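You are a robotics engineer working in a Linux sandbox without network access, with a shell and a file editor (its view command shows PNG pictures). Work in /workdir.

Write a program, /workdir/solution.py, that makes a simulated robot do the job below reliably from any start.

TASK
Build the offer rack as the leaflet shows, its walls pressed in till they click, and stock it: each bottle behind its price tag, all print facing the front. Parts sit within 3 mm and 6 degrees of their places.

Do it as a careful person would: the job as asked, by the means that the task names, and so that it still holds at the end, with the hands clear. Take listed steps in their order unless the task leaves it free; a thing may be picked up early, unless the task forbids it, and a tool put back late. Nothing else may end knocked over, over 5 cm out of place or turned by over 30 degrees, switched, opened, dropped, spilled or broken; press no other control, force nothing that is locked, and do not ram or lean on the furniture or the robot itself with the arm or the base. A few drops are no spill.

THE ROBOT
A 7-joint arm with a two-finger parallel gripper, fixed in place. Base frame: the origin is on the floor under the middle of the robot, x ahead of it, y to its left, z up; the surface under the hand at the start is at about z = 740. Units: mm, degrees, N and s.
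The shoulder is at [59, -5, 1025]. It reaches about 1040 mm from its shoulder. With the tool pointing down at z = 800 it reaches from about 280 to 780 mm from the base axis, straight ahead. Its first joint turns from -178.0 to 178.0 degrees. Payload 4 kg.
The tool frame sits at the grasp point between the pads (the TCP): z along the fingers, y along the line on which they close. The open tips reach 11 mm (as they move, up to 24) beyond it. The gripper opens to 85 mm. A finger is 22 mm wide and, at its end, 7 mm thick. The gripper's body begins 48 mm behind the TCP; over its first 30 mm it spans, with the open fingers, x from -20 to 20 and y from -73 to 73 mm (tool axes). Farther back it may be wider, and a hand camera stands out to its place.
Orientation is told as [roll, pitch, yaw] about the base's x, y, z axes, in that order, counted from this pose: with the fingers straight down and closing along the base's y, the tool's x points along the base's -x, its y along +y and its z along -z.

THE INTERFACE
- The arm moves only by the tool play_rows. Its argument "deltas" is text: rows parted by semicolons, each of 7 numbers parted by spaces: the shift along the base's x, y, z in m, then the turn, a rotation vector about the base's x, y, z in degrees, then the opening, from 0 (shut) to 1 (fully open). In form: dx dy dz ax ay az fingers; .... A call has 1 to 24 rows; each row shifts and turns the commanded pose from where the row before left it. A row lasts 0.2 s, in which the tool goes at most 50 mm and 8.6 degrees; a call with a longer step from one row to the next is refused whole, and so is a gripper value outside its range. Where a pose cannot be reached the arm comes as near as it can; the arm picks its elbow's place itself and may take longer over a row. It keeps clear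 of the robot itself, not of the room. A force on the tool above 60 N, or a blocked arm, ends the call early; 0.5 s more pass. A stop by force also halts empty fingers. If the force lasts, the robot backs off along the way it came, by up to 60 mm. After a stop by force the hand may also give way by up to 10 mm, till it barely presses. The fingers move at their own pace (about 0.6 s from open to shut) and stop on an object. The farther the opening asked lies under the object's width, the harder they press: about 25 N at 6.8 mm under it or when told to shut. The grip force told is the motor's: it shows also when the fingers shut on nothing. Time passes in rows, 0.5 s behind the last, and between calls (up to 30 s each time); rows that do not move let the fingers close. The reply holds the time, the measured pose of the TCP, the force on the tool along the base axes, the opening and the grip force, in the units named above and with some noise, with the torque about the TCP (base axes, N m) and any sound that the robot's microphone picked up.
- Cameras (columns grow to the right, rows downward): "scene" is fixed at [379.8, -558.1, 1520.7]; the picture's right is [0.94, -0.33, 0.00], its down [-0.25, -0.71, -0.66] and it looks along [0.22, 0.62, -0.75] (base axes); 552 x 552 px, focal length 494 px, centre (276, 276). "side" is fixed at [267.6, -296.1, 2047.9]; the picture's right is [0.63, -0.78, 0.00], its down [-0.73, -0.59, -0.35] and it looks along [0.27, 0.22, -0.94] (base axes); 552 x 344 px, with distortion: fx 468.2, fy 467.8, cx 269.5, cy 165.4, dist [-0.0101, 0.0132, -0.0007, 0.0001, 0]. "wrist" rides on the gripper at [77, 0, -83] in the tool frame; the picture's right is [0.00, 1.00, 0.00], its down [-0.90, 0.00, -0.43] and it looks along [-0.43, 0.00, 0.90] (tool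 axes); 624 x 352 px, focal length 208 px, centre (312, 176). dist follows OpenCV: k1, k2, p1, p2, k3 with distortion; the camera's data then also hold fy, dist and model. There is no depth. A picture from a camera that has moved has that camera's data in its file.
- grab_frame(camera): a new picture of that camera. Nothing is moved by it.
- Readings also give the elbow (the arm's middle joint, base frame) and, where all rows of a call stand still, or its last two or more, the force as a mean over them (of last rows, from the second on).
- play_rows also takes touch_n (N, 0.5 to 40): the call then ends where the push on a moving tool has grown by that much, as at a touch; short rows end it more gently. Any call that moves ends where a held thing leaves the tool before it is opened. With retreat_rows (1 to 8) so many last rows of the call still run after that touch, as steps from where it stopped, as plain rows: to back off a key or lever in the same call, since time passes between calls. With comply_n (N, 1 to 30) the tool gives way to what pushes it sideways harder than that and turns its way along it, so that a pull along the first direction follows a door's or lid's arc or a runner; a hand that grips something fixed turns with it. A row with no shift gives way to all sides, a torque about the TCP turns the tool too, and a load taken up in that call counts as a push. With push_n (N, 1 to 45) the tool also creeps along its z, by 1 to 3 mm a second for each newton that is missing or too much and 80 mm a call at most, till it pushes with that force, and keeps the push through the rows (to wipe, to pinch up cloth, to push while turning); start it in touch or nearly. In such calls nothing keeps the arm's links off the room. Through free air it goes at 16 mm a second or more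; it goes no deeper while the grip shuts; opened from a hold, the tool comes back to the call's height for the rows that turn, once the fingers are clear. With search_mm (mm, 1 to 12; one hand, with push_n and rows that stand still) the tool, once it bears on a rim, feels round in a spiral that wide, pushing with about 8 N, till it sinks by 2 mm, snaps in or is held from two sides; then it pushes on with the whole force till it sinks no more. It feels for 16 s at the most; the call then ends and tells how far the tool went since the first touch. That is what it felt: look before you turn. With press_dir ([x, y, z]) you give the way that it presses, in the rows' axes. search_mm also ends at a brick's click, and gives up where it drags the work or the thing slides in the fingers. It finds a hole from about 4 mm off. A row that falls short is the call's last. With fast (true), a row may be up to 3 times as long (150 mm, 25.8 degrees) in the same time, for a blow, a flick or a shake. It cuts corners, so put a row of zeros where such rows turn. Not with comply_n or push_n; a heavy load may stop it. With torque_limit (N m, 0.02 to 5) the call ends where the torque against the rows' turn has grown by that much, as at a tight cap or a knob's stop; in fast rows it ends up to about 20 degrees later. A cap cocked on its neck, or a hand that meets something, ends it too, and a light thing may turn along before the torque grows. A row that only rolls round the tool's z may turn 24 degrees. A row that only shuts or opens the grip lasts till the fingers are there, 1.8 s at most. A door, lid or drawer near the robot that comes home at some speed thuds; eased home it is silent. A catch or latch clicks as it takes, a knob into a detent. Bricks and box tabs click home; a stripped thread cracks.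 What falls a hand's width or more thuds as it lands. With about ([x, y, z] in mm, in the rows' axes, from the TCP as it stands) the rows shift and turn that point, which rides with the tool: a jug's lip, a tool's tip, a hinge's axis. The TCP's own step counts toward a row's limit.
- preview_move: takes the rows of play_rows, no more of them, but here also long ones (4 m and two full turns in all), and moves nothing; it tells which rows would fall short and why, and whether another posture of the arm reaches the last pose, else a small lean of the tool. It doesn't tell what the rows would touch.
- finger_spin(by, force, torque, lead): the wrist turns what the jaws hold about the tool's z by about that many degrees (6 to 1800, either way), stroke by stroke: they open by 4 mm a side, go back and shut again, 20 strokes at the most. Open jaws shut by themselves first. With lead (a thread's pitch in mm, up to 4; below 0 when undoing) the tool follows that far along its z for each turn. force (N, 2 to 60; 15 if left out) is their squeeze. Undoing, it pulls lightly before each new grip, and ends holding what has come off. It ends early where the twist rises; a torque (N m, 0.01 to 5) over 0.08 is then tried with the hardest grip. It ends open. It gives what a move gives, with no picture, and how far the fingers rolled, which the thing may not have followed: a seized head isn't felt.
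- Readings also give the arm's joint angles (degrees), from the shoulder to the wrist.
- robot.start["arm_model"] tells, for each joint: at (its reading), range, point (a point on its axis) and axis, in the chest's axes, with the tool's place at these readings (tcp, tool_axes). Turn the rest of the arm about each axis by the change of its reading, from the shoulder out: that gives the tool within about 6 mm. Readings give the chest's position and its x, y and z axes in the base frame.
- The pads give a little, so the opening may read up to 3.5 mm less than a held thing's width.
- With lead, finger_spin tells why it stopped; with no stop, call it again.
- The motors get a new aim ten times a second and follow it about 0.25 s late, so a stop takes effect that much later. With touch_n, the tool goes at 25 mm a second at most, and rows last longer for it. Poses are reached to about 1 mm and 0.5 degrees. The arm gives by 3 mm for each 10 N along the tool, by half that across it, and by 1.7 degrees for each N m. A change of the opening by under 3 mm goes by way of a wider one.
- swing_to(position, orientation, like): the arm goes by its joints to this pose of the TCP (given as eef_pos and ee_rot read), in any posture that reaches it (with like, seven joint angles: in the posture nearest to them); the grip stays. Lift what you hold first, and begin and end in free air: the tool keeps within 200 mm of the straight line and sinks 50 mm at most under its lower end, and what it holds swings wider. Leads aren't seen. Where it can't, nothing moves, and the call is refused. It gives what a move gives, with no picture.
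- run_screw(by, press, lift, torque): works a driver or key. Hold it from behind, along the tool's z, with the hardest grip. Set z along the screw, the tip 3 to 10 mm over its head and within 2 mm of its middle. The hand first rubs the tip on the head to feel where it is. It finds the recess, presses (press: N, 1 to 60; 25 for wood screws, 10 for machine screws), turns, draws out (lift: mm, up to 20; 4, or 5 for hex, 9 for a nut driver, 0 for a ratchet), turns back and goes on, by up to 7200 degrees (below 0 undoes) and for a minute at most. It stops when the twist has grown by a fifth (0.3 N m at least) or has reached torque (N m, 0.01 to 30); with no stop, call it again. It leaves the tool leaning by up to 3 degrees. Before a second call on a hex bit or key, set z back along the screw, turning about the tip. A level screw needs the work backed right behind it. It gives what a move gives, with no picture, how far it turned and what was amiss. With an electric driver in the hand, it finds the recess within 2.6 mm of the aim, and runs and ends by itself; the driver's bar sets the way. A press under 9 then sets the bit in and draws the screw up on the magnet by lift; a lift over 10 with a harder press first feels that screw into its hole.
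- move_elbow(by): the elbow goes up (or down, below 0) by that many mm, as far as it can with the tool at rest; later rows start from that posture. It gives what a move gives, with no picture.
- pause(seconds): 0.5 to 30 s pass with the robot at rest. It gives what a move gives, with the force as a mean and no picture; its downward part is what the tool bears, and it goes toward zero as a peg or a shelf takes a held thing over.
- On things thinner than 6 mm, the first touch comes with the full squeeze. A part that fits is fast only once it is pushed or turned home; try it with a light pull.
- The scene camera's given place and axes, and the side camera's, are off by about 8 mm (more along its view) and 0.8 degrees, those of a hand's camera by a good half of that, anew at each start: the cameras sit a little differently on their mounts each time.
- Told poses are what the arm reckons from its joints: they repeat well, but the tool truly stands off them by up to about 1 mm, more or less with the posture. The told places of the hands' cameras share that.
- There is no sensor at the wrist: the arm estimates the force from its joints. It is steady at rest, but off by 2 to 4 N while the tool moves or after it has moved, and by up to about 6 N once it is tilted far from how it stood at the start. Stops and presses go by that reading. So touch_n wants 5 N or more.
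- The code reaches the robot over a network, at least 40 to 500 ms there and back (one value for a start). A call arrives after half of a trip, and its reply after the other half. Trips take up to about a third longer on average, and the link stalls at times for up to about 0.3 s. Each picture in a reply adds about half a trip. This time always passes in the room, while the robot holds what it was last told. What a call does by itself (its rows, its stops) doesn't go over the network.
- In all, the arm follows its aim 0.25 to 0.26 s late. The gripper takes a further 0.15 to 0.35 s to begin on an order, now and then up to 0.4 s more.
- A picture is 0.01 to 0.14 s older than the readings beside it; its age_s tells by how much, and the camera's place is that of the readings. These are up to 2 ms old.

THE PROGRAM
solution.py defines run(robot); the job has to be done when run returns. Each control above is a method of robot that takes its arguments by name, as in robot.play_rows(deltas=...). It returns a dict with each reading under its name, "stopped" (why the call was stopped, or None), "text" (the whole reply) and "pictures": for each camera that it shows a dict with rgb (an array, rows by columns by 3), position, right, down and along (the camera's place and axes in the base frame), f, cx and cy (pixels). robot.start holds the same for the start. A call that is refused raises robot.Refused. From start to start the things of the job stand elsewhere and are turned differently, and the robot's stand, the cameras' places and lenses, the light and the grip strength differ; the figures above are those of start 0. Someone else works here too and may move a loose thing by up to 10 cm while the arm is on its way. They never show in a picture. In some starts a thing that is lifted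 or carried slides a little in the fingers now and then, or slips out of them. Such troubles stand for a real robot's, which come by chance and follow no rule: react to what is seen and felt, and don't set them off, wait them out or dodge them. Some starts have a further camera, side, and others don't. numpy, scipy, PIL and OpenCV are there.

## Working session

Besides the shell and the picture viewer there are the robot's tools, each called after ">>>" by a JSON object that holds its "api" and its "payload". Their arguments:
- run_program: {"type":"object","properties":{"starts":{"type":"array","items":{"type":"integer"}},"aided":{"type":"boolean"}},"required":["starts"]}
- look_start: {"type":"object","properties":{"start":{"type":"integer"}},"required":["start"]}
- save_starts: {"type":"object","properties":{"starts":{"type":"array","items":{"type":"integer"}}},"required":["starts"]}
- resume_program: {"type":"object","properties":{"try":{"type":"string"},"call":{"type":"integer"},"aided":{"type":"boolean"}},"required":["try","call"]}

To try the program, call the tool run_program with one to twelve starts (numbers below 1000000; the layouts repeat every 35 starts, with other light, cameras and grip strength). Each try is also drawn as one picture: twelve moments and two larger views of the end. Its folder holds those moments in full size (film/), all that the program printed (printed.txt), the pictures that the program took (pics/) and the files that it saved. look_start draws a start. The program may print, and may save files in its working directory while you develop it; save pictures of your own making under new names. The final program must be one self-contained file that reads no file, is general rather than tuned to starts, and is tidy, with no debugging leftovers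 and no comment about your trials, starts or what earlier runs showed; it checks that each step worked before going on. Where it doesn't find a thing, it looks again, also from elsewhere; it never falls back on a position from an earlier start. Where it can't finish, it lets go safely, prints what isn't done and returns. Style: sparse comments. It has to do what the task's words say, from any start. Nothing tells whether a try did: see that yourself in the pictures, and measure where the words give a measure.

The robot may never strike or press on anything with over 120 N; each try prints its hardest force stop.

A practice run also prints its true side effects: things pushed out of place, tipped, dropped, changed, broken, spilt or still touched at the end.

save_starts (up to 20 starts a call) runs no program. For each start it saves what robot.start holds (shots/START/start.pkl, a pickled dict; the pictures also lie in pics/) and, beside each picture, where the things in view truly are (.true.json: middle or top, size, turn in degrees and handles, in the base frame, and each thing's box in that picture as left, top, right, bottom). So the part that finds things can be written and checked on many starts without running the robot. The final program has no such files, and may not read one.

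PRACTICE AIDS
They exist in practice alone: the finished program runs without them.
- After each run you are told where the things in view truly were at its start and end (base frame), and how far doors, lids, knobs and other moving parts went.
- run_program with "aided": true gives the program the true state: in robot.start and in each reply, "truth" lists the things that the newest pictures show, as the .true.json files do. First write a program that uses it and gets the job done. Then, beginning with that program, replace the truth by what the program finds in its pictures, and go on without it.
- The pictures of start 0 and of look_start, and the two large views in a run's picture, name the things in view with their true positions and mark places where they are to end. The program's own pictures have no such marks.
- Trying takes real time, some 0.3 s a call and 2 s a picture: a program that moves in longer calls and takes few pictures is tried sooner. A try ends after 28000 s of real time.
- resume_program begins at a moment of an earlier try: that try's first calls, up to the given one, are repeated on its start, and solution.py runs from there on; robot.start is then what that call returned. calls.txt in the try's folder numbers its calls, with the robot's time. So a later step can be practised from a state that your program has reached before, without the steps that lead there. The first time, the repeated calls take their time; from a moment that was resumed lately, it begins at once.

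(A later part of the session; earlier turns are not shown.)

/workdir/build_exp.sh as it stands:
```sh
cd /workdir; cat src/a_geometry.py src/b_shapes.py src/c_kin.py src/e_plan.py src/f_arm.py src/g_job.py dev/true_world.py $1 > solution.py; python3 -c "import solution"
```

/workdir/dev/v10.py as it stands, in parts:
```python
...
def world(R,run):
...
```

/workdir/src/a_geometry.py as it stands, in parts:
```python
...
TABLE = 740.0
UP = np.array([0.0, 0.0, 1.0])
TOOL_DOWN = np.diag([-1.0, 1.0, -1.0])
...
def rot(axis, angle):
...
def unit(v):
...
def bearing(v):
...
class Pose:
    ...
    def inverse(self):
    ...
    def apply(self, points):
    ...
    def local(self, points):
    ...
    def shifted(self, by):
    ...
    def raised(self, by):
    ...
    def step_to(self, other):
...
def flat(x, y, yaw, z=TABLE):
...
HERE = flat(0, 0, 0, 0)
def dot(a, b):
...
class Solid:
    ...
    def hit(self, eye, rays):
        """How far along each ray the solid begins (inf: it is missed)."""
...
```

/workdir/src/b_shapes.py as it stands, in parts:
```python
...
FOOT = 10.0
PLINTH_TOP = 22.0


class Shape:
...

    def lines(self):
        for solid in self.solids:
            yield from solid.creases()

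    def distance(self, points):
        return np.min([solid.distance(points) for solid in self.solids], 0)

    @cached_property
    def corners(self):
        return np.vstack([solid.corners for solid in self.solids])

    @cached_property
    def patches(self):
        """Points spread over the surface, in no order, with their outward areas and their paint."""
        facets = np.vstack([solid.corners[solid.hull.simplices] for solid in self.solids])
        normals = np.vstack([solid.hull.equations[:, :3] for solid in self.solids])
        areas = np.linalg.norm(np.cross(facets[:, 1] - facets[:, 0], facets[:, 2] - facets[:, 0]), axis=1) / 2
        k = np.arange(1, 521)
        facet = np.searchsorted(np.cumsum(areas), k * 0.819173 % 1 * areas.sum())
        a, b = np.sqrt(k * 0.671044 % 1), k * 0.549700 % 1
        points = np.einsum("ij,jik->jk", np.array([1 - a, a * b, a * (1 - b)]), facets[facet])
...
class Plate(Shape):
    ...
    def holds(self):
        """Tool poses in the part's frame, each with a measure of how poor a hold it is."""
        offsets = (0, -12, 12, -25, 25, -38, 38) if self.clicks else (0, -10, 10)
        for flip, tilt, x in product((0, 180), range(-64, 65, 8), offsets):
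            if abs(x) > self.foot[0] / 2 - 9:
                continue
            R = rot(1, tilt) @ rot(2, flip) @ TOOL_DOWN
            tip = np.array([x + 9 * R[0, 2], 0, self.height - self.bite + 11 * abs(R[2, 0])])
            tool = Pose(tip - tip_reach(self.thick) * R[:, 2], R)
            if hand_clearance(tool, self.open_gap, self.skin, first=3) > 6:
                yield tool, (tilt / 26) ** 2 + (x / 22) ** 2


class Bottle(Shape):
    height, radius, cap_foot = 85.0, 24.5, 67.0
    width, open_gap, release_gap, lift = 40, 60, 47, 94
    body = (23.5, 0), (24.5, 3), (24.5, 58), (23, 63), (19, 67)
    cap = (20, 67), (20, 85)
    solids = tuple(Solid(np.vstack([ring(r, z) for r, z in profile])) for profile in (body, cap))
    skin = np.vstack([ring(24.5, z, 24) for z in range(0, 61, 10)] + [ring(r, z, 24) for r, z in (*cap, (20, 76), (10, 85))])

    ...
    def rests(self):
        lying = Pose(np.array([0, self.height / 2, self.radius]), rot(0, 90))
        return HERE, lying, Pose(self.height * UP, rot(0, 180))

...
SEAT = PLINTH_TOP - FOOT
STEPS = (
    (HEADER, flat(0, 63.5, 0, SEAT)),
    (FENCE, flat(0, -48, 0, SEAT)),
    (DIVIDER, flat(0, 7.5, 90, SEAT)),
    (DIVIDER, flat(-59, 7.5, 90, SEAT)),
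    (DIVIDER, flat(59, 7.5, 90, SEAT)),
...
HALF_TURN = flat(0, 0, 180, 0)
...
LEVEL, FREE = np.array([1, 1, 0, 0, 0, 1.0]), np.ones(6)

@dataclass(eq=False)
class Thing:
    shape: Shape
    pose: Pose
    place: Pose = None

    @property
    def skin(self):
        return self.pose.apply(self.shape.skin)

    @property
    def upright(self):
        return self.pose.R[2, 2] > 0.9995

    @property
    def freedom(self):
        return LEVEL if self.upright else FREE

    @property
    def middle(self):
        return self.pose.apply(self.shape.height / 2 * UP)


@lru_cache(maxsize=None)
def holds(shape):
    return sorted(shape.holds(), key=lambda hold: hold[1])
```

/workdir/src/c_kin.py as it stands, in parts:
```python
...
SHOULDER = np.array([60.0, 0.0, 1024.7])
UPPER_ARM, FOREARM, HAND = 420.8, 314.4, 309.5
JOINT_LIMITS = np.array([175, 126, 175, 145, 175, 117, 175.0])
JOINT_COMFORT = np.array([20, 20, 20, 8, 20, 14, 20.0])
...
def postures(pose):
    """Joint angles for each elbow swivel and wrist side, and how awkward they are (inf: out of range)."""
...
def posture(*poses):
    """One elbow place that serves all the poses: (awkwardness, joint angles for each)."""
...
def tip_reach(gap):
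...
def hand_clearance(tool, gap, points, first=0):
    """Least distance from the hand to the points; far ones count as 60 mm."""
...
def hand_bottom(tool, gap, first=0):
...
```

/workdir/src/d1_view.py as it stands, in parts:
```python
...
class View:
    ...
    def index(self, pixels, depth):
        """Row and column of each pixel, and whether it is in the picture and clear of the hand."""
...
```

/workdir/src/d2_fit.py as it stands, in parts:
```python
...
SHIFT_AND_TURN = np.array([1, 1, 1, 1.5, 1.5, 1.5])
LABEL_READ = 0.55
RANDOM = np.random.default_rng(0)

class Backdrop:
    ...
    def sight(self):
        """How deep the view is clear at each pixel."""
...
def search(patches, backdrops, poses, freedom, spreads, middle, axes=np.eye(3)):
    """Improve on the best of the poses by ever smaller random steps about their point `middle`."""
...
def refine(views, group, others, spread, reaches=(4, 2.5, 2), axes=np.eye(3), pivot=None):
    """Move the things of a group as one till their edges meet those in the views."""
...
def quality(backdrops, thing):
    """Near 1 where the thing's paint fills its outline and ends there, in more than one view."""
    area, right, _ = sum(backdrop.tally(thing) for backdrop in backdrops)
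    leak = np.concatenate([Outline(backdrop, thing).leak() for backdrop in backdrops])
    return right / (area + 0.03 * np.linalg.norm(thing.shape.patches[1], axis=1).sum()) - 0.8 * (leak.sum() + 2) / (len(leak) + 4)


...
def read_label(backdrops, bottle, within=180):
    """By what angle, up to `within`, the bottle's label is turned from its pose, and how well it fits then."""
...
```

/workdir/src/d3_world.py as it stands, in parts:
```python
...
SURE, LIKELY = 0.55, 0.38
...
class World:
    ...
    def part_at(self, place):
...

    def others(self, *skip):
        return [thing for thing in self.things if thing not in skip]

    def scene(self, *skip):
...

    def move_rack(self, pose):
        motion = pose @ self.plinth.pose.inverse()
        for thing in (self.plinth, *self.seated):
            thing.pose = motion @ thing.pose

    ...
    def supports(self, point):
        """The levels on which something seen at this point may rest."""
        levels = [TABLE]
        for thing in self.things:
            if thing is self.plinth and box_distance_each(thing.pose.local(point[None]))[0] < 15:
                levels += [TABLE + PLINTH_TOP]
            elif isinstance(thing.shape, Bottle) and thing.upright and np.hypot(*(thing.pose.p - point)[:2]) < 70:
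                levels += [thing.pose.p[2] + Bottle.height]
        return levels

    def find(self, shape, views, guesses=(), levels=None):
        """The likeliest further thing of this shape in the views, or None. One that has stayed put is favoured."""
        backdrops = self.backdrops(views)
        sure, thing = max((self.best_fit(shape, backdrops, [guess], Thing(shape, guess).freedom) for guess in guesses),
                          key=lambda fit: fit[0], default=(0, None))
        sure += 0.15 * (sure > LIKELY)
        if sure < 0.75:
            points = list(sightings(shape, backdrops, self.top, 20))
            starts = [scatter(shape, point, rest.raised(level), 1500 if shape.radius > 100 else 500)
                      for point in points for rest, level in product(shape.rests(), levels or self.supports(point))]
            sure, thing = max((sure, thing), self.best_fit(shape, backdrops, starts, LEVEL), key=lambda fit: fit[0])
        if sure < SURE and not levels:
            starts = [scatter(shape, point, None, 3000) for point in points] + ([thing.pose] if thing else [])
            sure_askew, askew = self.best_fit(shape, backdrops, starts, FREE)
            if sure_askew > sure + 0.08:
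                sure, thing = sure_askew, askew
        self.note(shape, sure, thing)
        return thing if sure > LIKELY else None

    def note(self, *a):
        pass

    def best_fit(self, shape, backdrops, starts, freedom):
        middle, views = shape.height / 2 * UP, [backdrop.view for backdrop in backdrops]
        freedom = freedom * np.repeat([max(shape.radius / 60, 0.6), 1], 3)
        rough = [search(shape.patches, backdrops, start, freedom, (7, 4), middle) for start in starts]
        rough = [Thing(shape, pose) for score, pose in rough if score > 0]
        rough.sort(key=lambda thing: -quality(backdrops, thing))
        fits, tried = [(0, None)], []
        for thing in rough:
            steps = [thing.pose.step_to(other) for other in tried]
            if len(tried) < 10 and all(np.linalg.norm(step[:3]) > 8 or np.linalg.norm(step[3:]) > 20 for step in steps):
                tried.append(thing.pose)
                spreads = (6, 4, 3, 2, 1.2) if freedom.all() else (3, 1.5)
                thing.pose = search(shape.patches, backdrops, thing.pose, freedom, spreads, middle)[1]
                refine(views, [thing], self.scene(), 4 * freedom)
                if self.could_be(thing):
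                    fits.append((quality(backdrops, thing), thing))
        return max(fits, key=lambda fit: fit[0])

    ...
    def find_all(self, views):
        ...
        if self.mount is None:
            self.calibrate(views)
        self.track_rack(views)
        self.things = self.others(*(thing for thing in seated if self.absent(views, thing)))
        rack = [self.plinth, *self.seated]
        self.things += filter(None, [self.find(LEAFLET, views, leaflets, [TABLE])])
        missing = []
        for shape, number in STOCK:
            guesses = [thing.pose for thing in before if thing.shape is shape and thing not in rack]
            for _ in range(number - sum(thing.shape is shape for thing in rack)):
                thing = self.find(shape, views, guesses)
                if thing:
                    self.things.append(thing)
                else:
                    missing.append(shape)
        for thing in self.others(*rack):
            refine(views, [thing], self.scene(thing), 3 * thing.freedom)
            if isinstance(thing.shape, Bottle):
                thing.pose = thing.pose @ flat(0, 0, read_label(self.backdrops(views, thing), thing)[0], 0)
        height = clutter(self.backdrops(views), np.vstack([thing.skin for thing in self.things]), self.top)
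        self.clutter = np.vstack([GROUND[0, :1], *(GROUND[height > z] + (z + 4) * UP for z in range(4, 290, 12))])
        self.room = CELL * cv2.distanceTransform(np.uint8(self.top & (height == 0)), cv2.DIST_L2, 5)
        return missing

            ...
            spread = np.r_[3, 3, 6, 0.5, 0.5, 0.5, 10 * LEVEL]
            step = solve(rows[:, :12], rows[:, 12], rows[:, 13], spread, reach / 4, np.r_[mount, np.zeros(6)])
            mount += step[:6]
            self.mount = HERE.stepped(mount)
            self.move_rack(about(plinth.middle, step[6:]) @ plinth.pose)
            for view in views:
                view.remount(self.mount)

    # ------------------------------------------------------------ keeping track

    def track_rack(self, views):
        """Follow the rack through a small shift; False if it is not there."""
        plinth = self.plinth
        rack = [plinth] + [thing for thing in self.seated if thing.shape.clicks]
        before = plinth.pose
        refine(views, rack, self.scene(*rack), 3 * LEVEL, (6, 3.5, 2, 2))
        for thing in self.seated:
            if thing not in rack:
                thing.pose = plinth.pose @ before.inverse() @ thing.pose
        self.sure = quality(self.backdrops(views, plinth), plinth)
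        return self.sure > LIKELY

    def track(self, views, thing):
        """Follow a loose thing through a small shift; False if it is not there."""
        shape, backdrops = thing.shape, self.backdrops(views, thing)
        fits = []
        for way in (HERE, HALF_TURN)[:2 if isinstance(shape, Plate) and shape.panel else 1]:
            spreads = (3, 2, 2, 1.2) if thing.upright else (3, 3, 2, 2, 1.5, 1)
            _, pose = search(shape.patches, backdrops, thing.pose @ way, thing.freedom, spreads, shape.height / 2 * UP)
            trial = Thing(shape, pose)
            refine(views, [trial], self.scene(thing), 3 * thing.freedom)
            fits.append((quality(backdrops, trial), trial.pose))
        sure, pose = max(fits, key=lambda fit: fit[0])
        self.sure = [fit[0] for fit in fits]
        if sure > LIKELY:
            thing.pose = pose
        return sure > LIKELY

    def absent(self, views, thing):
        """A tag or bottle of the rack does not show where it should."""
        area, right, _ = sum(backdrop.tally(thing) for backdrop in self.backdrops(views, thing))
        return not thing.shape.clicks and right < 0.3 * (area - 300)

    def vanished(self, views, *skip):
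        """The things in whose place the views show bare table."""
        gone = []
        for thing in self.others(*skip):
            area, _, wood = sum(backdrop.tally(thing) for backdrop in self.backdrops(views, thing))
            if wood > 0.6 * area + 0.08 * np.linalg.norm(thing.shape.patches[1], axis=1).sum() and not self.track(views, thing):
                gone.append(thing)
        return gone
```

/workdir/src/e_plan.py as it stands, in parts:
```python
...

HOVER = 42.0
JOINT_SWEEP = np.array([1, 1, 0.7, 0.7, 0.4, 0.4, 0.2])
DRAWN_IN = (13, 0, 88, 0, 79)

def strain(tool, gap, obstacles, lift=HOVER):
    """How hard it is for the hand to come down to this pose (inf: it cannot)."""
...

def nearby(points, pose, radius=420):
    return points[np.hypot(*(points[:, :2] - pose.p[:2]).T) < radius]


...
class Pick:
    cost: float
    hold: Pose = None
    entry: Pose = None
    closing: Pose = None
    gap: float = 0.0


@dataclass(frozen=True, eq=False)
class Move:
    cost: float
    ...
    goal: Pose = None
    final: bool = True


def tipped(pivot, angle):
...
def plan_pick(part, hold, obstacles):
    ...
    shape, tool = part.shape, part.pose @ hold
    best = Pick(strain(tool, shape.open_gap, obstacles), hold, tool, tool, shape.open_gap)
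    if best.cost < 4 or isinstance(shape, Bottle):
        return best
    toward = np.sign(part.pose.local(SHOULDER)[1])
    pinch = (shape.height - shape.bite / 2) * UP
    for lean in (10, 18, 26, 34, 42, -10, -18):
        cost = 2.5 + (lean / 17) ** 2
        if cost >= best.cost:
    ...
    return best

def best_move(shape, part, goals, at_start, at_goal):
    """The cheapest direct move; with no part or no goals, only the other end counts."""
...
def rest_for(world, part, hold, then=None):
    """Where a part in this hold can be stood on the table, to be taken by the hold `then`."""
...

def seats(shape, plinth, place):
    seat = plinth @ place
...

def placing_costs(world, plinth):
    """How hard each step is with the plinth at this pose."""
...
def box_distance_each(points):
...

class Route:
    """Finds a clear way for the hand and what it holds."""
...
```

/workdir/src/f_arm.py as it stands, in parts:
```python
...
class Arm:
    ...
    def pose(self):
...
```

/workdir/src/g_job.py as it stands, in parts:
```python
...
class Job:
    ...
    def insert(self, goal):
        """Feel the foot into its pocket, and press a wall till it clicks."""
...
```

```bash
cd /workdir && python3 - <<'E'
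# ---------------- shapes
p='src/b_shapes.py';s=open(p).read()
s=s.replace('''                yield tool, (tilt / 26) ** 2 + (x / 22) ** 2
''','''                yield tool, (tilt / 26) ** 2 + (x / 22) ** 2

    def foot_holds(self):
        """Holds across the height of the foot for a plate that lies, each with its cost and its x."""
        end = min(self.foot[0] / 2 + 2, BESIDE_CAP)
        for side, x, flip, skew in product((1, -1), (end, -end), (0, 180), (0, 20, -20) if self.length > 120 else (0,)):
            R = rot(2, skew) @ rot(0, -90 * side) @ rot(2, flip) @ TOOL_DOWN
            tip = np.array([x, side * (self.thick / 2 + 11 * abs(R[0, 2])), FOOT / 2])
            yield Pose(tip - tip_reach(FOOT) * R[:, 2], R), abs(skew) / 8, x
''')
s=s.replace("PLINTH_TOP = 22.0\n","PLINTH_TOP = 22.0\nBESIDE_CAP = 36.0\n")
s=s.replace("        return HERE, lying, Pose(self.height * UP, rot(0, 180))","        return HERE, lying")
s=s.replace("bite=27","bite=42").replace("bite=22","bite=28").replace("bite=24","bite=33").replace("bite=18","bite=21")
old=s[s.index("@dataclass(eq=False)\nclass Thing"):s.index("@lru_cache(maxsize=None)\ndef holds")]
new='''@dataclass(eq=False)
class Thing:
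    shape: Shape
    pose: Pose
    place: Pose = None
    askew: bool = False

    @property
    def skin(self):
        return self.pose.apply(self.shape.skin)

    @property
    def upright(self):
        return not self.askew and self.pose.R[2, 2] > 0.99

    @property
    def freedom(self):
        round_about = isinstance(self.shape, Bottle) and self.upright
        return FREE if self.askew else LEVEL * (1, 1, 1, 1, 1, not round_about)

    @property
    def middle(self):
        return self.pose.apply(self.shape.height / 2 * UP)


def ways(shape, pose):
    """The poses that look the same as this one."""
    return [pose, pose @ HALF_TURN] if shape.period == 180 else [pose]


'''
s=s.replace(old,new)
s=s.replace('''    @cached_property
    def edges(self):''','''    @cached_property
    def area(self):
        return np.linalg.norm(self.patches[1], axis=1).sum()

    @cached_property
    def edges(self):''')
open(p,'w').write(s)

p='src/d2_fit.py';s=open(p).read()
s=s.replace("0.03 * np.linalg.norm(thing.shape.patches[1], axis=1).sum()","0.03 * thing.shape.area")
s=s.replace("LABEL_READ = 0.55\n","")
open(p,'w').write(s)

# ---------------- world
p='src/d3_world.py';s=open(p).read()
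s=s.replace('''    def others(self, *skip):''','''    def place_near(self, thing, distance, angle):
        """The open place that this thing stands at, to within so many mm and degrees, or None."""
        for shape, place in STEPS:
            if shape is thing.shape and self.part_at(place) in (None, thing):
                for way in ways(shape, place):
                    off = (self.plinth.pose @ way).step_to(thing.pose)
                    if np.linalg.norm(off[:3]) < distance and np.linalg.norm(off[3:]) < angle:
                        return way
        return None

    def over_rack(self, point, margin=0):
        return box_distance_each(self.plinth.pose.local(point[None]))[0] <= margin

    def others(self, *skip):''')
s=s.replace('''            if thing is self.plinth and box_distance_each(thing.pose.local(point[None]))[0] < 15:
                levels += [TABLE + PLINTH_TOP]''','''            if thing is self.plinth and self.over_rack(point, 15):
                levels += [TABLE + PLINTH_TOP, TABLE + SEAT]''')
s=s.replace('''        sure, thing = max((self.best_fit(shape, backdrops, [guess], Thing(shape, guess).freedom) for guess in guesses),
                          key=lambda fit: fit[0], default=(0, None))
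''','''        sure, thing = self.best_fit(shape, backdrops, guesses, LEVEL)
''')
s=s.replace('''        self.note(shape, sure, thing)
''','').replace('''    def note(self, *a):
        pass

''','')
s=s.replace("rough = [Thing(shape, pose) for score, pose in rough if score > 0]","rough = [Thing(shape, pose, askew=freedom.all()) for score, pose in rough if score > 0]")
s=s.replace("guesses = [thing.pose for thing in before if thing.shape is shape and thing not in rack]","guesses = [thing.pose for thing in before if thing.shape is shape and thing not in rack and not thing.askew]")
s=s.replace('''            if isinstance(thing.shape, Bottle):
                thing.pose = thing.pose @ flat(0, 0, read_label(self.backdrops(views, thing), thing)[0], 0)
''','''            if isinstance(thing.shape, Bottle):
                self.turn_by_label(views, thing, 0)
''')
s=s[:s.index("    # ------------------------------------------------------------ keeping track")]+'''    # ------------------------------------------------------------ keeping track

    def track_rack(self, views):
        """Follow the rack through a small shift; False if it is not there."""
        plinth, before = self.plinth, self.plinth.pose
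        rack = [plinth] + [thing for thing in self.seated if thing.shape.clicks]
        refine(views, rack, self.scene(*rack), 3 * LEVEL, (6, 3.5, 2, 2))
        for thing in self.seated:
            if thing not in rack:
                thing.pose = plinth.pose @ before.inverse() @ thing.pose
        return quality(self.backdrops(views, plinth), plinth) > LIKELY

    def refit(self, backdrops, thing, trial):
        """The trial thing moved to its best fit close by, and the quality of that."""
        shape, spreads = trial.shape, (3, 3, 2, 2, 1.5, 1) if trial.askew else (3, 2, 2, 1.2)
        _, trial.pose = search(shape.patches, backdrops, trial.pose, trial.freedom, spreads, shape.height / 2 * UP)
        refine([backdrop.view for backdrop in backdrops], [trial], self.scene(thing), 3 * trial.freedom)
        return quality(backdrops, trial), trial

    def track(self, views, thing):
        """Follow a loose thing through a small shift; False if it is not there."""
        shape, backdrops = thing.shape, self.backdrops(views, thing)
        turns = (HERE, HALF_TURN) if isinstance(shape, Plate) and shape.panel and not thing.place else (HERE,)
        sure, fit = max((self.refit(backdrops, thing, replace(thing, pose=thing.pose @ turn)) for turn in turns),
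                        key=lambda option: option[0])
        if sure < SURE + 0.05:
            sure_askew, askew = self.refit(backdrops, thing, replace(fit, askew=True))
            if sure_askew > sure + 0.1:
                sure, fit = sure_askew, askew
        there = sure > (0.25 if self.over_rack(thing.middle) else LIKELY)
        if there:
            thing.pose, thing.askew = fit.pose, fit.askew
        return there

    def turn_by_label(self, views, bottle, sure, within=180):
        """Take the bottle's turn from its label if that fits so well."""
        turn, fit = read_label(self.backdrops(views, bottle), bottle, within)
        if fit > sure:
            bottle.pose = bottle.pose @ flat(0, 0, turn, 0)
        return fit > sure

    def tally(self, views, thing):
        """The shares of the thing's surface that are in sight, that show its paint and that show wood."""
        return sum(backdrop.tally(thing) for backdrop in self.backdrops(views, thing)) / thing.shape.area

    def absent(self, views, thing):
        """A tag or bottle of the rack does not show where it should."""
        seen, right, _ = self.tally(views, thing)
        return not thing.shape.clicks and right < 0.3 * (seen - 0.05)

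    def vanished(self, views, *skip):
        """The things in whose place the views show bare table."""
        tallies = {thing: self.tally(views, thing) for thing in self.others(*skip)}
        return [thing for thing, (seen, _, wood) in tallies.items() if wood > 0.6 * seen + 0.08 and not self.track(views, thing)]
'''
open(p,'w').write(s)

# ---------------- planning
p='src/e_plan.py';s=open(p).read()
s=s.replace('''    gap: float = 0.0

''','''    gap: float = 0.0
    by_foot: bool = False

''',1)
s=s.replace('''    final: bool = True
''','''    final: bool = True
    pedestal: Thing = None
''',1)
s=s.replace('''    best = Pick(strain(tool, shape.open_gap, obstacles), hold, tool, tool, shape.open_gap)
    if best.cost < 4 or isinstance(shape, Bottle):
        return best
''','''    best = Pick(strain(tool, shape.open_gap, obstacles), hold, tool, tool, shape.open_gap)
    if best.cost > 4 and isinstance(shape, Bottle):
        narrow = Pick(strain(tool, shape.release_gap + 2, obstacles) + 2, hold, tool, tool, shape.release_gap + 2)
        return min(best, narrow, key=lambda pick: pick.cost)
    if best.cost <= 4 or not part.upright:
        return best
''')
old=s[s.index("def seats("):s.index("def placing_costs")]
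new='''def plan_righting(world, part):
    """A lying plate is taken by its foot and stood on a bottle's cap, which leaves room for a level hand."""
    best, around = Move(np.inf), nearby(world.obstacles(part), part.pose)
    pedestals = [(thing, nearby(world.obstacles(part, thing), thing.pose)) for thing in world.things
                 if isinstance(thing.shape, Bottle) and thing.upright and thing.pose.p[2] < TABLE + 5]
    for hold, pick_cost, x in part.shape.foot_holds():
        tool = part.pose @ hold
        pick_cost += strain(tool.raised(4), FOOT_GAP, around) if tool.R[2, 2] < -0.5 else np.inf
        for (bottle, near), yaw in product(pedestals, range(0, 360, 15)):
            if pick_cost >= best.cost:
                break
            rest = flat(*bottle.pose.p[:2], yaw, TABLE + Bottle.height) @ flat(np.sign(x) * BESIDE_CAP - x, 0, 0, 0)
            level = rest @ hold
            cost = pick_cost + posture(level, level.raised(30), backed(level, 40))[0]
            if cost < best.cost and world.in_working_space(backed(level, HAND).p):
                above_caps = near[near[:, 2] > rest.p[2] + 3]
                room = min(hand_clearance(level, FOOT_GAP, near), hand_clearance(backed(level, 40), FOOT_GAP, near),
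                           cKDTree(above_caps).query(rest.apply(part.shape.skin))[0].min())
                cost += 12 * max(0, 1 - room / 24) ** 2 if room > 5 else np.inf
                if cost < best.cost:
                    best = Move(cost, Pick(pick_cost, hold, tool, tool, FOOT_GAP, True), rest, False, bottle)
    return best


def plan_move(world, part, place):
    """Straight to the place, or first to a rest from which it can be taken in a better hold."""
    shape, obstacles = part.shape, world.obstacles(part)
    goals = ways(shape, world.plinth.pose @ place)
    at_start, at_goal = nearby(obstacles, part.pose), nearby(obstacles, goals[0])
    best = Move(np.inf)
    if part.upright:
        best = best_move(shape, part, goals, at_start, at_goal)
    elif isinstance(shape, Plate) and part.pose.R[2, 2] < 0.87:
        best = plan_righting(world, part)
    if best.cost < 6:
        return best
    put = best_move(shape, None, goals, None, at_goal)
    take = best_move(shape, part, None, at_start, None)
    cost = put.cost + take.cost + 5 * part.upright
    if cost < best.cost:
        rest_cost, rest = rest_for(world, part, take.pick.hold, put.pick.hold)
        if cost + rest_cost < best.cost:
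            return Move(cost + rest_cost, take.pick, rest, False)
    return best


'''
s=s.replace(old,new)
s=s.replace("seats(shape, plinth, place)","ways(shape, plinth @ place)")
s=s.replace("HOVER = 42.0\n","HOVER = 42.0\nFOOT_GAP = 24.0\n")
s=s.replace('''def nearby(''','''def backed(tool, by):
    return tool.shifted(-by * tool.R[:, 2])


def nearby(''',1)
s=s.replace('''class Route:''','''def sight(tool, points, normals, blockers):
    """How well the wrist camera sees each of these points of a surface."""
    camera = tool @ CAMERA
    x, y, depth = camera.local(points).T
    clear = (abs(x) < 1.3 * depth) & (-0.75 * depth < y) & (y < 0.08 * depth)
    for thing in blockers:
        eye = thing.pose.local(camera.p)
        rays = thing.pose.local(points) - eye
        for solid in thing.shape.solids:
            clear &= solid.hit(eye, rays) > 0.98
    return clear * np.maximum(dot(normals, unit(camera.p - points)), 0) * np.minimum(200 / depth, 1.1) ** 2


def viewpoints(world, thing, near):
    """Free poses, if possible like the pose `near`, of which each adds most to what is seen of the thing."""
    shape, obstacles = thing.shape, nearby(world.obstacles(), thing.pose, 600)
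    points, areas, paints = (part[:150] for part in shape.patches)
    weights = np.ones(len(points))
    if isinstance(shape, Bottle) and world.over_rack(thing.middle):
        weights += 6 * (paints == shape.colour) * (points[:, 2] < 55) * (points[:, 1] < -14)
    points, normals = thing.pose.apply(points), unit(areas) @ thing.pose.R.T
    blockers = [other for other in world.others(thing) if np.linalg.norm(other.middle - thing.middle) < 170 + other.shape.radius]
    q_near = posture(near)[1][0]
    outward = rot(2, bearing(thing.middle))
    level = rot(2, bearing(-near.R[:, 0])) @ TOOL_DOWN
    leans = [outward @ rot(1, lean) @ outward.T for lean in (0, -22, 18)]
    turns = [near.R] + [lean @ rot(2, turn) @ level for lean in leans for turn in range(0, 360, 45)]
    offsets = (35, 75, 110), (35, -75, 110), (25, 120, 90), (25, -120, 90), (35, 0, 120), (-15, 60, 130), (-15, -60, 130)
    options = []
    for R, offset, further in product(turns, offsets, (0, 65)):
        tool = Pose(thing.middle - R @ np.add(offset, (0, 0, further + max(0, shape.height / 2 - 35))), R)
        q, cost = postures(tool)
        options.append(((cost + abs(q - q_near) @ JOINT_SWEEP / 25).min(), tool))
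    options.sort(key=lambda option: option[0])
    free = ((cost, tool) for cost, tool in options if cost < 16 and hand_bottom(tool, 85) > TABLE + 50
            and hand_clearance(tool, 85, obstacles) > 22)
    options = [(cost, tool, sight(tool, points, normals, blockers)) for cost, tool in islice(free, 120)]
    seen = np.zeros(len(points))
    while options:
        gains = [np.average(np.sqrt(seen + more), weights=weights) - 0.022 * cost for cost, _, more in options]
        _, tool, more = options[np.argmax(gains)]
        seen += more
        options = [option for option in options if np.linalg.norm((option[1] @ CAMERA).p - (tool @ CAMERA).p) > 70]
        yield tool


class Route:''')
open(p,'w').write(s)

p='src/c_kin.py';s=open(p).read()
s=s.replace("JOINT_LIMITS =","CAMERA = Pose(np.array([77.0, 0, -83]), rot(1, -25.5) @ rot(2, 90))\nJOINT_LIMITS =",1)
open(p,'w').write(s)

p='src/d3_world.py';s=open(p).read()
s=s.replace('''    def move_rack(''','''    def in_working_space(self, point):
        """It lies over the table, or between the table and the robot."""
        corners = np.vstack([self.table.shape.corners[:, :2], SHOULDER[:2]])
        return cv2.pointPolygonTest(cv2.convexHull(corners.astype(np.float32)), point[:2].tolist(), False) > 0

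    def move_rack(''')
open(p,'w').write(s)
E
python3 -c "
import sys;sys.path.insert(0,'dev')
from vb import *
print(CAMERA.R.T)"
```

```text
[[ 0.    1.    0.  ]
 [-0.9   0.   -0.43]
 [-0.43  0.    0.9 ]]
```

```bash
cd /workdir; ls; wc -l src/*.py; cat src/a_geometry.py src/b_shapes.py
```

```text
build_exp.sh
build_true.sh
dev
lib_dev.py
pics
runs
shots
solution.py
src
src_old
start0
  132 src/a_geometry.py
  254 src/b_shapes.py
  100 src/c_kin.py
  132 src/d1_view.py
  232 src/d2_fit.py
  329 src/d3_world.py
  377 src/e_plan.py
  138 src/f_arm.py
  276 src/g_job.py
 1970 total
"""Build and stock the offer rack, guided by the wrist camera. Units: mm, degrees, N."""
from dataclasses import dataclass, replace
from functools import cached_property, lru_cache
from heapq import heappop, heappush
from itertools import count, islice, product

import cv2
import numpy as np
from scipy.ndimage import gaussian_filter1d, map_coordinates
from scipy.optimize import least_squares
from scipy.spatial import ConvexHull, cKDTree
from scipy.spatial.transform import Rotation

TABLE = 740.0
UP = np.array([0.0, 0.0, 1.0])
TOOL_DOWN = np.diag([-1.0, 1.0, -1.0])


def wrap(angle, period=360):
    return (angle + period / 2) % period - period / 2


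def rot(axis, angle):
    c, s = np.cos(np.radians(angle)), np.sin(np.radians(angle))
    i, j = (axis + 1) % 3, (axis + 2) % 3
    m = np.zeros(np.shape(angle) + (3, 3))
    m[..., axis, axis] = 1
    m[..., i, i] = m[..., j, j] = c
    m[..., j, i], m[..., i, j] = s, -s
    return m


def unit(v):
    return v / (np.linalg.norm(v, axis=-1, keepdims=True) + 1e-9)


def bearing(v):
    return float(np.degrees(np.arctan2(v[1], v[0])))


@dataclass(frozen=True, eq=False)
class Pose:
    p: np.ndarray
    R: np.ndarray

    def __matmul__(self, other):
        return Pose(self.p + self.R @ other.p, self.R @ other.R)

    def inverse(self):
        return Pose(-self.R.T @ self.p, self.R.T)

    def apply(self, points):
        return points @ self.R.T + self.p

    def local(self, points):
        return (points - self.p) @ self.R

    def shifted(self, by):
        return Pose(self.p + by, self.R)

    def raised(self, by):
        return self.shifted(by * UP)

    def step_to(self, other):
        turn = Rotation.from_matrix(other.R @ self.R.T).as_rotvec(degrees=True)
        return np.r_[other.p - self.p, turn]

    def stepped(self, step):
        return Pose(self.p + step[:3], Rotation.from_rotvec(step[3:], degrees=True).as_matrix() @ self.R)

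    @property
    def yaw(self):
        return bearing(self.R[:, 0])

    @property
    def lean(self):
        return float(np.degrees(np.arccos(min(1.0, abs(self.R[2, 2])))))


def flat(x, y, yaw, z=TABLE):
    return Pose(np.array([x, y, z], float), rot(2, yaw))



HERE = flat(0, 0, 0, 0)


def dot(a, b):
    return (a * b).sum(-1)


def sheet(corner, u, v, step):
    """Points that cover the parallelogram spanned by u and v."""
    a, b = (np.linspace(0, 1, int(np.linalg.norm(w) / step) + 2) for w in (u, v))
    return (np.add(corner, a[:, None, None] * u) + b[:, None] * v).reshape(-1, 3)


def ring(radius, z, sides=32):
    return radius * rot(2, np.arange(sides) * 360 / sides)[:, :, 0] + z * UP


class Solid:
    """The convex hull of some corners."""

    def __init__(self, corners):
        self.hull = ConvexHull(np.array(list(corners), float))
        self.corners = self.hull.points
        self.planes = np.unique(self.hull.equations.round(4) + 0.0, axis=0).astype(np.float32)

    def hit(self, eye, rays):
        """How far along each ray the solid begins (inf: it is missed)."""
        slope = self.planes[:, :3] @ rays.T.astype(np.float32) + np.float32(1e-9)
        reach = -(self.planes @ np.r_[eye, 1]).astype(np.float32)[:, None] / slope
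        enter, leave = np.where(slope < 0, reach, -np.inf).max(0), np.where(slope > 0, reach, np.inf).min(0)
        return np.where((enter < leave) & (enter > 0), enter, np.inf)

    def distance(self, points):
        """About how far outside the points lie; negative within."""
        return (points @ self.planes[:, :3].T + self.planes[:, 3]).max(-1)

    def creases(self):
        """The ends of each edge and the normals of its two faces."""
        hull = self.hull
        for k, others in enumerate(hull.neighbors):
            for j, other in enumerate(others):
                normals = hull.equations[[k, other], :3]
                if other > k and normals[0] @ normals[1] < 0.9999:
                    yield *self.corners[np.delete(hull.simplices[k], j)], *normals


def box(low, high):
    return Solid(product(*zip(low, high)))


# ---------------------------------------------------------------- the parts
# A part's frame stands under its middle, with x along its length and the print facing -y.

WOOD, FLOOR, WHITE, RED, BLUE, DARK, PURPLE, YELLOW, OTHER = range(9)
FOOT = 10.0
PLINTH_TOP = 22.0
BESIDE_CAP = 36.0


class Shape:
    period, edge_step, creases_show, clicks = 360, 4.0, False, False

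    def paint(self, points):
        return np.full(len(points), self.colour)

    def rests(self):
        """The ways in which it can stand or lie on a level surface."""
        return HERE,

    def lines(self):
        for solid in self.solids:
            yield from solid.creases()

    def distance(self, points):
        return np.min([solid.distance(points) for solid in self.solids], 0)

    @cached_property
    def corners(self):
        return np.vstack([solid.corners for solid in self.solids])

    @cached_property
    def patches(self):
        """Points spread over the surface, in no order, with their outward areas and their paint."""
        facets = np.vstack([solid.corners[solid.hull.simplices] for solid in self.solids])
        normals = np.vstack([solid.hull.equations[:, :3] for solid in self.solids])
        areas = np.linalg.norm(np.cross(facets[:, 1] - facets[:, 0], facets[:, 2] - facets[:, 0]), axis=1) / 2
        k = np.arange(1, 521)
        facet = np.searchsorted(np.cumsum(areas), k * 0.819173 % 1 * areas.sum())
        a, b = np.sqrt(k * 0.671044 % 1), k * 0.549700 % 1
        points = np.einsum("ij,jik->jk", np.array([1 - a, a * b, a * (1 - b)]), facets[facet])
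        outside = self.distance(points + 0.3 * normals[facet]) > 0
        return points[outside], normals[facet[outside]] * areas.sum() / len(k), self.paint(points[outside])

    @cached_property
    def area(self):
        return np.linalg.norm(self.patches[1], axis=1).sum()

    @cached_property
    def edges(self):
        """Points along the edges, each with the edge's direction and the normals on its two sides."""
        found = []
        for start, end, a, b in self.lines():
            steps = max(1, round(np.linalg.norm(end - start) / self.edge_step))
            found += [(start + (k + 0.5) / steps * (end - start), unit(end - start), a, b) for k in range(steps)]
        return np.array(found).transpose(1, 0, 2)


class Plate(Shape):
    """A wall or a price tag: a thin plate on a wider foot."""

    def __init__(self, name, colour, length, height, thick, foot, bite, chamfer=0, panel=None):
        self.name, self.colour, self.panel = name, colour, panel
        self.length, self.height, self.thick, self.foot = length, height, thick, foot
        self.bite, self.chamfer = bite, chamfer
        self.period = 360 if panel else 180
        self.clicks = length > 100
        self.radius = length / 2
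        self.edge_step = min(length / 20, 4.0)
        self.width = thick
        self.open_gap, self.lift = 22, 58 if chamfer else 42
        self.release_gap = 14 if self.clicks else 8
        outline = (self.radius, FOOT), (self.radius, height - chamfer), (self.radius - chamfer, height)
        self.solids = (Solid((sx * x, sy * thick / 2, z) for (x, z), sx, sy in product(outline, (-1, 1), (-1, 1))),
                       box((-foot[0] / 2, -foot[1] / 2, 0), (foot[0] / 2, foot[1] / 2, FOOT + 0.2)))
        face = sheet((-length / 2, 0, FOOT), (length, 0, 0), (0, 0, height - FOOT), 6)
        face = face[length / 2 - abs(face[:, 0]) + height - face[:, 2] >= chamfer - 1]
        top = sheet((-foot[0] / 2, -foot[1] / 2, FOOT), (foot[0], 0, 0), (0, foot[1], 0), 8)
        side = np.array([0, thick / 2, 0])
        self.skin = np.vstack([face + side, face - side, top, top * (1, 1, 0)])

    def paint(self, points):
        colour, top = self.panel or (self.colour, 0)
        x, y, z = points.T
        printed = (y < 0.1 - self.thick / 2) & (z > FOOT + 1) & (z < top) & (abs(x) < self.radius - 1)
        return np.where(printed, colour, self.colour)

    def rests(self):
        tilt = 90 + np.degrees(np.arctan2((self.foot[1] - self.thick) / 2, self.height - FOOT))
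        lying = Pose(np.array([0, self.height / 2, self.foot[1] / 2 + 1]), rot(0, tilt))
        return (HERE, lying, lying @ HALF_TURN)[:3 if self.panel else 2]

    def holds(self):
        """Tool poses in the part's frame, each with a measure of how poor a hold it is."""
        offsets = (0, -12, 12, -25, 25, -38, 38) if self.clicks else (0, -10, 10)
        for flip, tilt, x in product((0, 180), range(-64, 65, 8), offsets):
            if abs(x) > self.foot[0] / 2 - 9:
                continue
            R = rot(1, tilt) @ rot(2, flip) @ TOOL_DOWN
            tip = np.array([x + 9 * R[0, 2], 0, self.height - self.bite + 11 * abs(R[2, 0])])
            tool = Pose(tip - tip_reach(self.thick) * R[:, 2], R)
            if hand_clearance(tool, self.open_gap, self.skin, first=3) > 6:
                yield tool, (tilt / 26) ** 2 + (x / 22) ** 2

    def foot_holds(self):
        """Holds across the height of the foot for a plate that lies, each with its cost and its x."""
        end = min(self.foot[0] / 2 + 2, BESIDE_CAP)
        for side, x, flip, skew in product((1, -1), (end, -end), (0, 180), (0, 20, -20) if self.length > 120 else (0,)):
            R = rot(2, skew) @ rot(0, -90 * side) @ rot(2, flip) @ TOOL_DOWN
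            tip = np.array([x, side * (self.thick / 2 + 11 * abs(R[0, 2])), FOOT / 2])
            yield Pose(tip - tip_reach(FOOT) * R[:, 2], R), abs(skew) / 8, x


class Bottle(Shape):
    height, radius, cap_foot = 85.0, 24.5, 67.0
    width, open_gap, release_gap, lift = 40, 60, 47, 94
    body = (23.5, 0), (24.5, 3), (24.5, 58), (23, 63), (19, 67)
    cap = (20, 67), (20, 85)
    solids = tuple(Solid(np.vstack([ring(r, z) for r, z in profile])) for profile in (body, cap))
    skin = np.vstack([ring(24.5, z, 24) for z in range(0, 61, 10)] + [ring(r, z, 24) for r, z in (*cap, (20, 76), (10, 85))])

    def __init__(self, name, colour, title):
        self.name, self.colour = name, colour
        # The label's light print: from and to which angle and height, and how light.
        self.blocks = ((-title, title, 40, 52, 0.9), (-46, 46, 28, 36, 0.6), (-32, 32, 19, 24, 0.5),
                       (-160, -75, 19, 51, 0.2), (71, 119, 19, 51, 0.2), (129, 176, 17, 41, 1.0))

    def rests(self):
        lying = Pose(np.array([0, self.height / 2, self.radius]), rot(0, 90))
        return HERE, lying

    def paint(self, points):
        bands = np.array([WHITE, YELLOW, self.colour, WHITE, YELLOW, self.colour])
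        return bands[np.searchsorted((5, 15, 55, 67.5, 74), points[:, 2])]

    def holds(self):
        for turn, tilt in product(range(0, 360, 15), (0, 12, -12, 20, -20, 30, -30, 40, -40)):
            R = rot(2, turn) @ rot(1, tilt) @ TOOL_DOWN
            tip = self.cap_foot + 7 * abs(np.sin(np.radians(tilt)))
            behind = tip_reach(self.width) - (78 - tip) / abs(R[2, 2])
            yield Pose(78 * UP - behind * R[:, 2], R), ((tilt + 6) / 26) ** 2


class Plinth(Shape):
    name, colour, edge_step, creases_show = "plinth", WHITE, 7.0, True
    size, height, radius = (152.0, 172.0), PLINTH_TOP, 115.0
    pockets = ((0, 63.5, 111.2, 23.2), (0, -48, 111.2, 13.2),
               (-59, 7.5, 13.2, 77.4), (0, 7.5, 13.2, 77.4), (59, 7.5, 13.2, 77.4),
               (-29.5, -69.2, 41.2, 13.2), (29.5, -69.2, 41.2, 13.2))
    solids = box((-76, -86, 0), (76, 86, PLINTH_TOP)),
    skin = sheet((-76, -86, PLINTH_TOP), (152, 0, 0), (0, 172, 0), 8)

    def lines(self):
        yield from super().lines()
        for x, y, width, depth in self.pockets:
            rim = np.array([(x + a * width / 2, y + b * depth / 2, PLINTH_TOP) for a, b in ((-1, -1), (1, -1), (1, 1), (-1, 1))])
            for start, end in zip(rim, np.roll(rim, 1, 0)):
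                yield start, end, UP, UP


class Rack(Shape):
    """The plinth together with what has been put on it."""
    name, colour, edge_step = "rack", WHITE, 7.0
    height, radius, skin = Plinth.height, Plinth.radius, Plinth.skin

    def __init__(self, parts):
        self.pieces = [(shape, place, solid) for shape, place in ((PLINTH, HERE), *parts) for solid in shape.solids]
        self.solids = [Solid(place.apply(solid.corners)) for _, place, solid in self.pieces]

    def paint(self, points):
        nearest = np.argmin([solid.distance(points) for solid in self.solids], 0)
        return np.choose(nearest, [shape.paint(place.local(points)) for shape, place, _ in self.pieces])


class Leaflet(Shape):
    """The leaning board on its base sheet; its frame stands under the middle of its lower edge."""
    name, colour, edge_step = "leaflet", WHITE, 10.0
    height, radius = 265.0, 250.0
    solids = (Solid((x, y, z) for x in (-210, 210) for y, z in ((0, 2), (4, 0), (152, 265), (156, 263))),
              box((-210, 2, 0), (210, 190, 3)))
    skin = np.vstack([sheet((-210, 0, 0), (420, 0, 0), (0, 152, 265), 10),
                      sheet((-210, 190, 0), (420, 0, 0), (0, -38, 265), 20)])


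class Table(Shape):
    name, colour = "table", WOOD

    def __init__(self, outline):
        self.solids = Solid(np.vstack([outline - 0.5 * UP, outline - 20 * UP])),


PLINTH, LEAFLET = Plinth(), Leaflet()
HEADER = Plate("header board", RED, 128, 188, 3, (110, 22), bite=42, panel=(WHITE, 132))
FENCE = Plate("front fence", BLUE, 128, 44, 4, (110, 12), bite=28)
DIVIDER = Plate("divider", DARK, 105, 56, 4, (76.4, 12), bite=33, chamfer=16)
IRON_TAG = Plate("iron price tag", RED, 54, 36, 3, (40, 12), bite=21, panel=(YELLOW, 26.5))
LUTEIN_TAG = Plate("lutein price tag", PURPLE, 54, 36, 3, (40, 12), bite=21, panel=(YELLOW, 26.5))
IRON, LUTEIN = Bottle("iron bottle", RED, 26), Bottle("lutein bottle", PURPLE, 38)

# The leaflet's steps, each with its place in the plinth's frame.
SEAT = PLINTH_TOP - FOOT
STEPS = (
    (HEADER, flat(0, 63.5, 0, SEAT)),
    (FENCE, flat(0, -48, 0, SEAT)),
    (DIVIDER, flat(0, 7.5, 90, SEAT)),
    (DIVIDER, flat(-59, 7.5, 90, SEAT)),
    (DIVIDER, flat(59, 7.5, 90, SEAT)),
    (IRON_TAG, flat(-29.5, -69.2, 0, SEAT)),
    (LUTEIN_TAG, flat(29.5, -69.2, 0, SEAT)),
    (IRON, flat(-29.5, 34.5, 0, PLINTH_TOP)),
    (IRON, flat(-29.5, -19.5, 0, PLINTH_TOP)),
    (LUTEIN, flat(29.5, 34.5, 0, PLINTH_TOP)),
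    (LUTEIN, flat(29.5, -19.5, 0, PLINTH_TOP)),
)
HALF_TURN = flat(0, 0, 180, 0)

# The shifts and turns, along the base's axes, in which a pose may be unknown.
LEVEL, FREE = np.array([1, 1, 0, 0, 0, 1.0]), np.ones(6)


@dataclass(eq=False)
class Thing:
    shape: Shape
    pose: Pose
    place: Pose = None
    askew: bool = False

    @property
    def skin(self):
        return self.pose.apply(self.shape.skin)

    @property
    def upright(self):
        return not self.askew and self.pose.R[2, 2] > 0.99

    @property
    def freedom(self):
        round_about = isinstance(self.shape, Bottle) and self.upright
        return FREE if self.askew else LEVEL * (1, 1, 1, 1, 1, not round_about)

    @property
    def middle(self):
        return self.pose.apply(self.shape.height / 2 * UP)


def ways(shape, pose):
    """The poses that look the same as this one."""
    return [pose, pose @ HALF_TURN] if shape.period == 180 else [pose]


@lru_cache(maxsize=None)
def holds(shape):
    return sorted(shape.holds(), key=lambda hold: hold[1])
```

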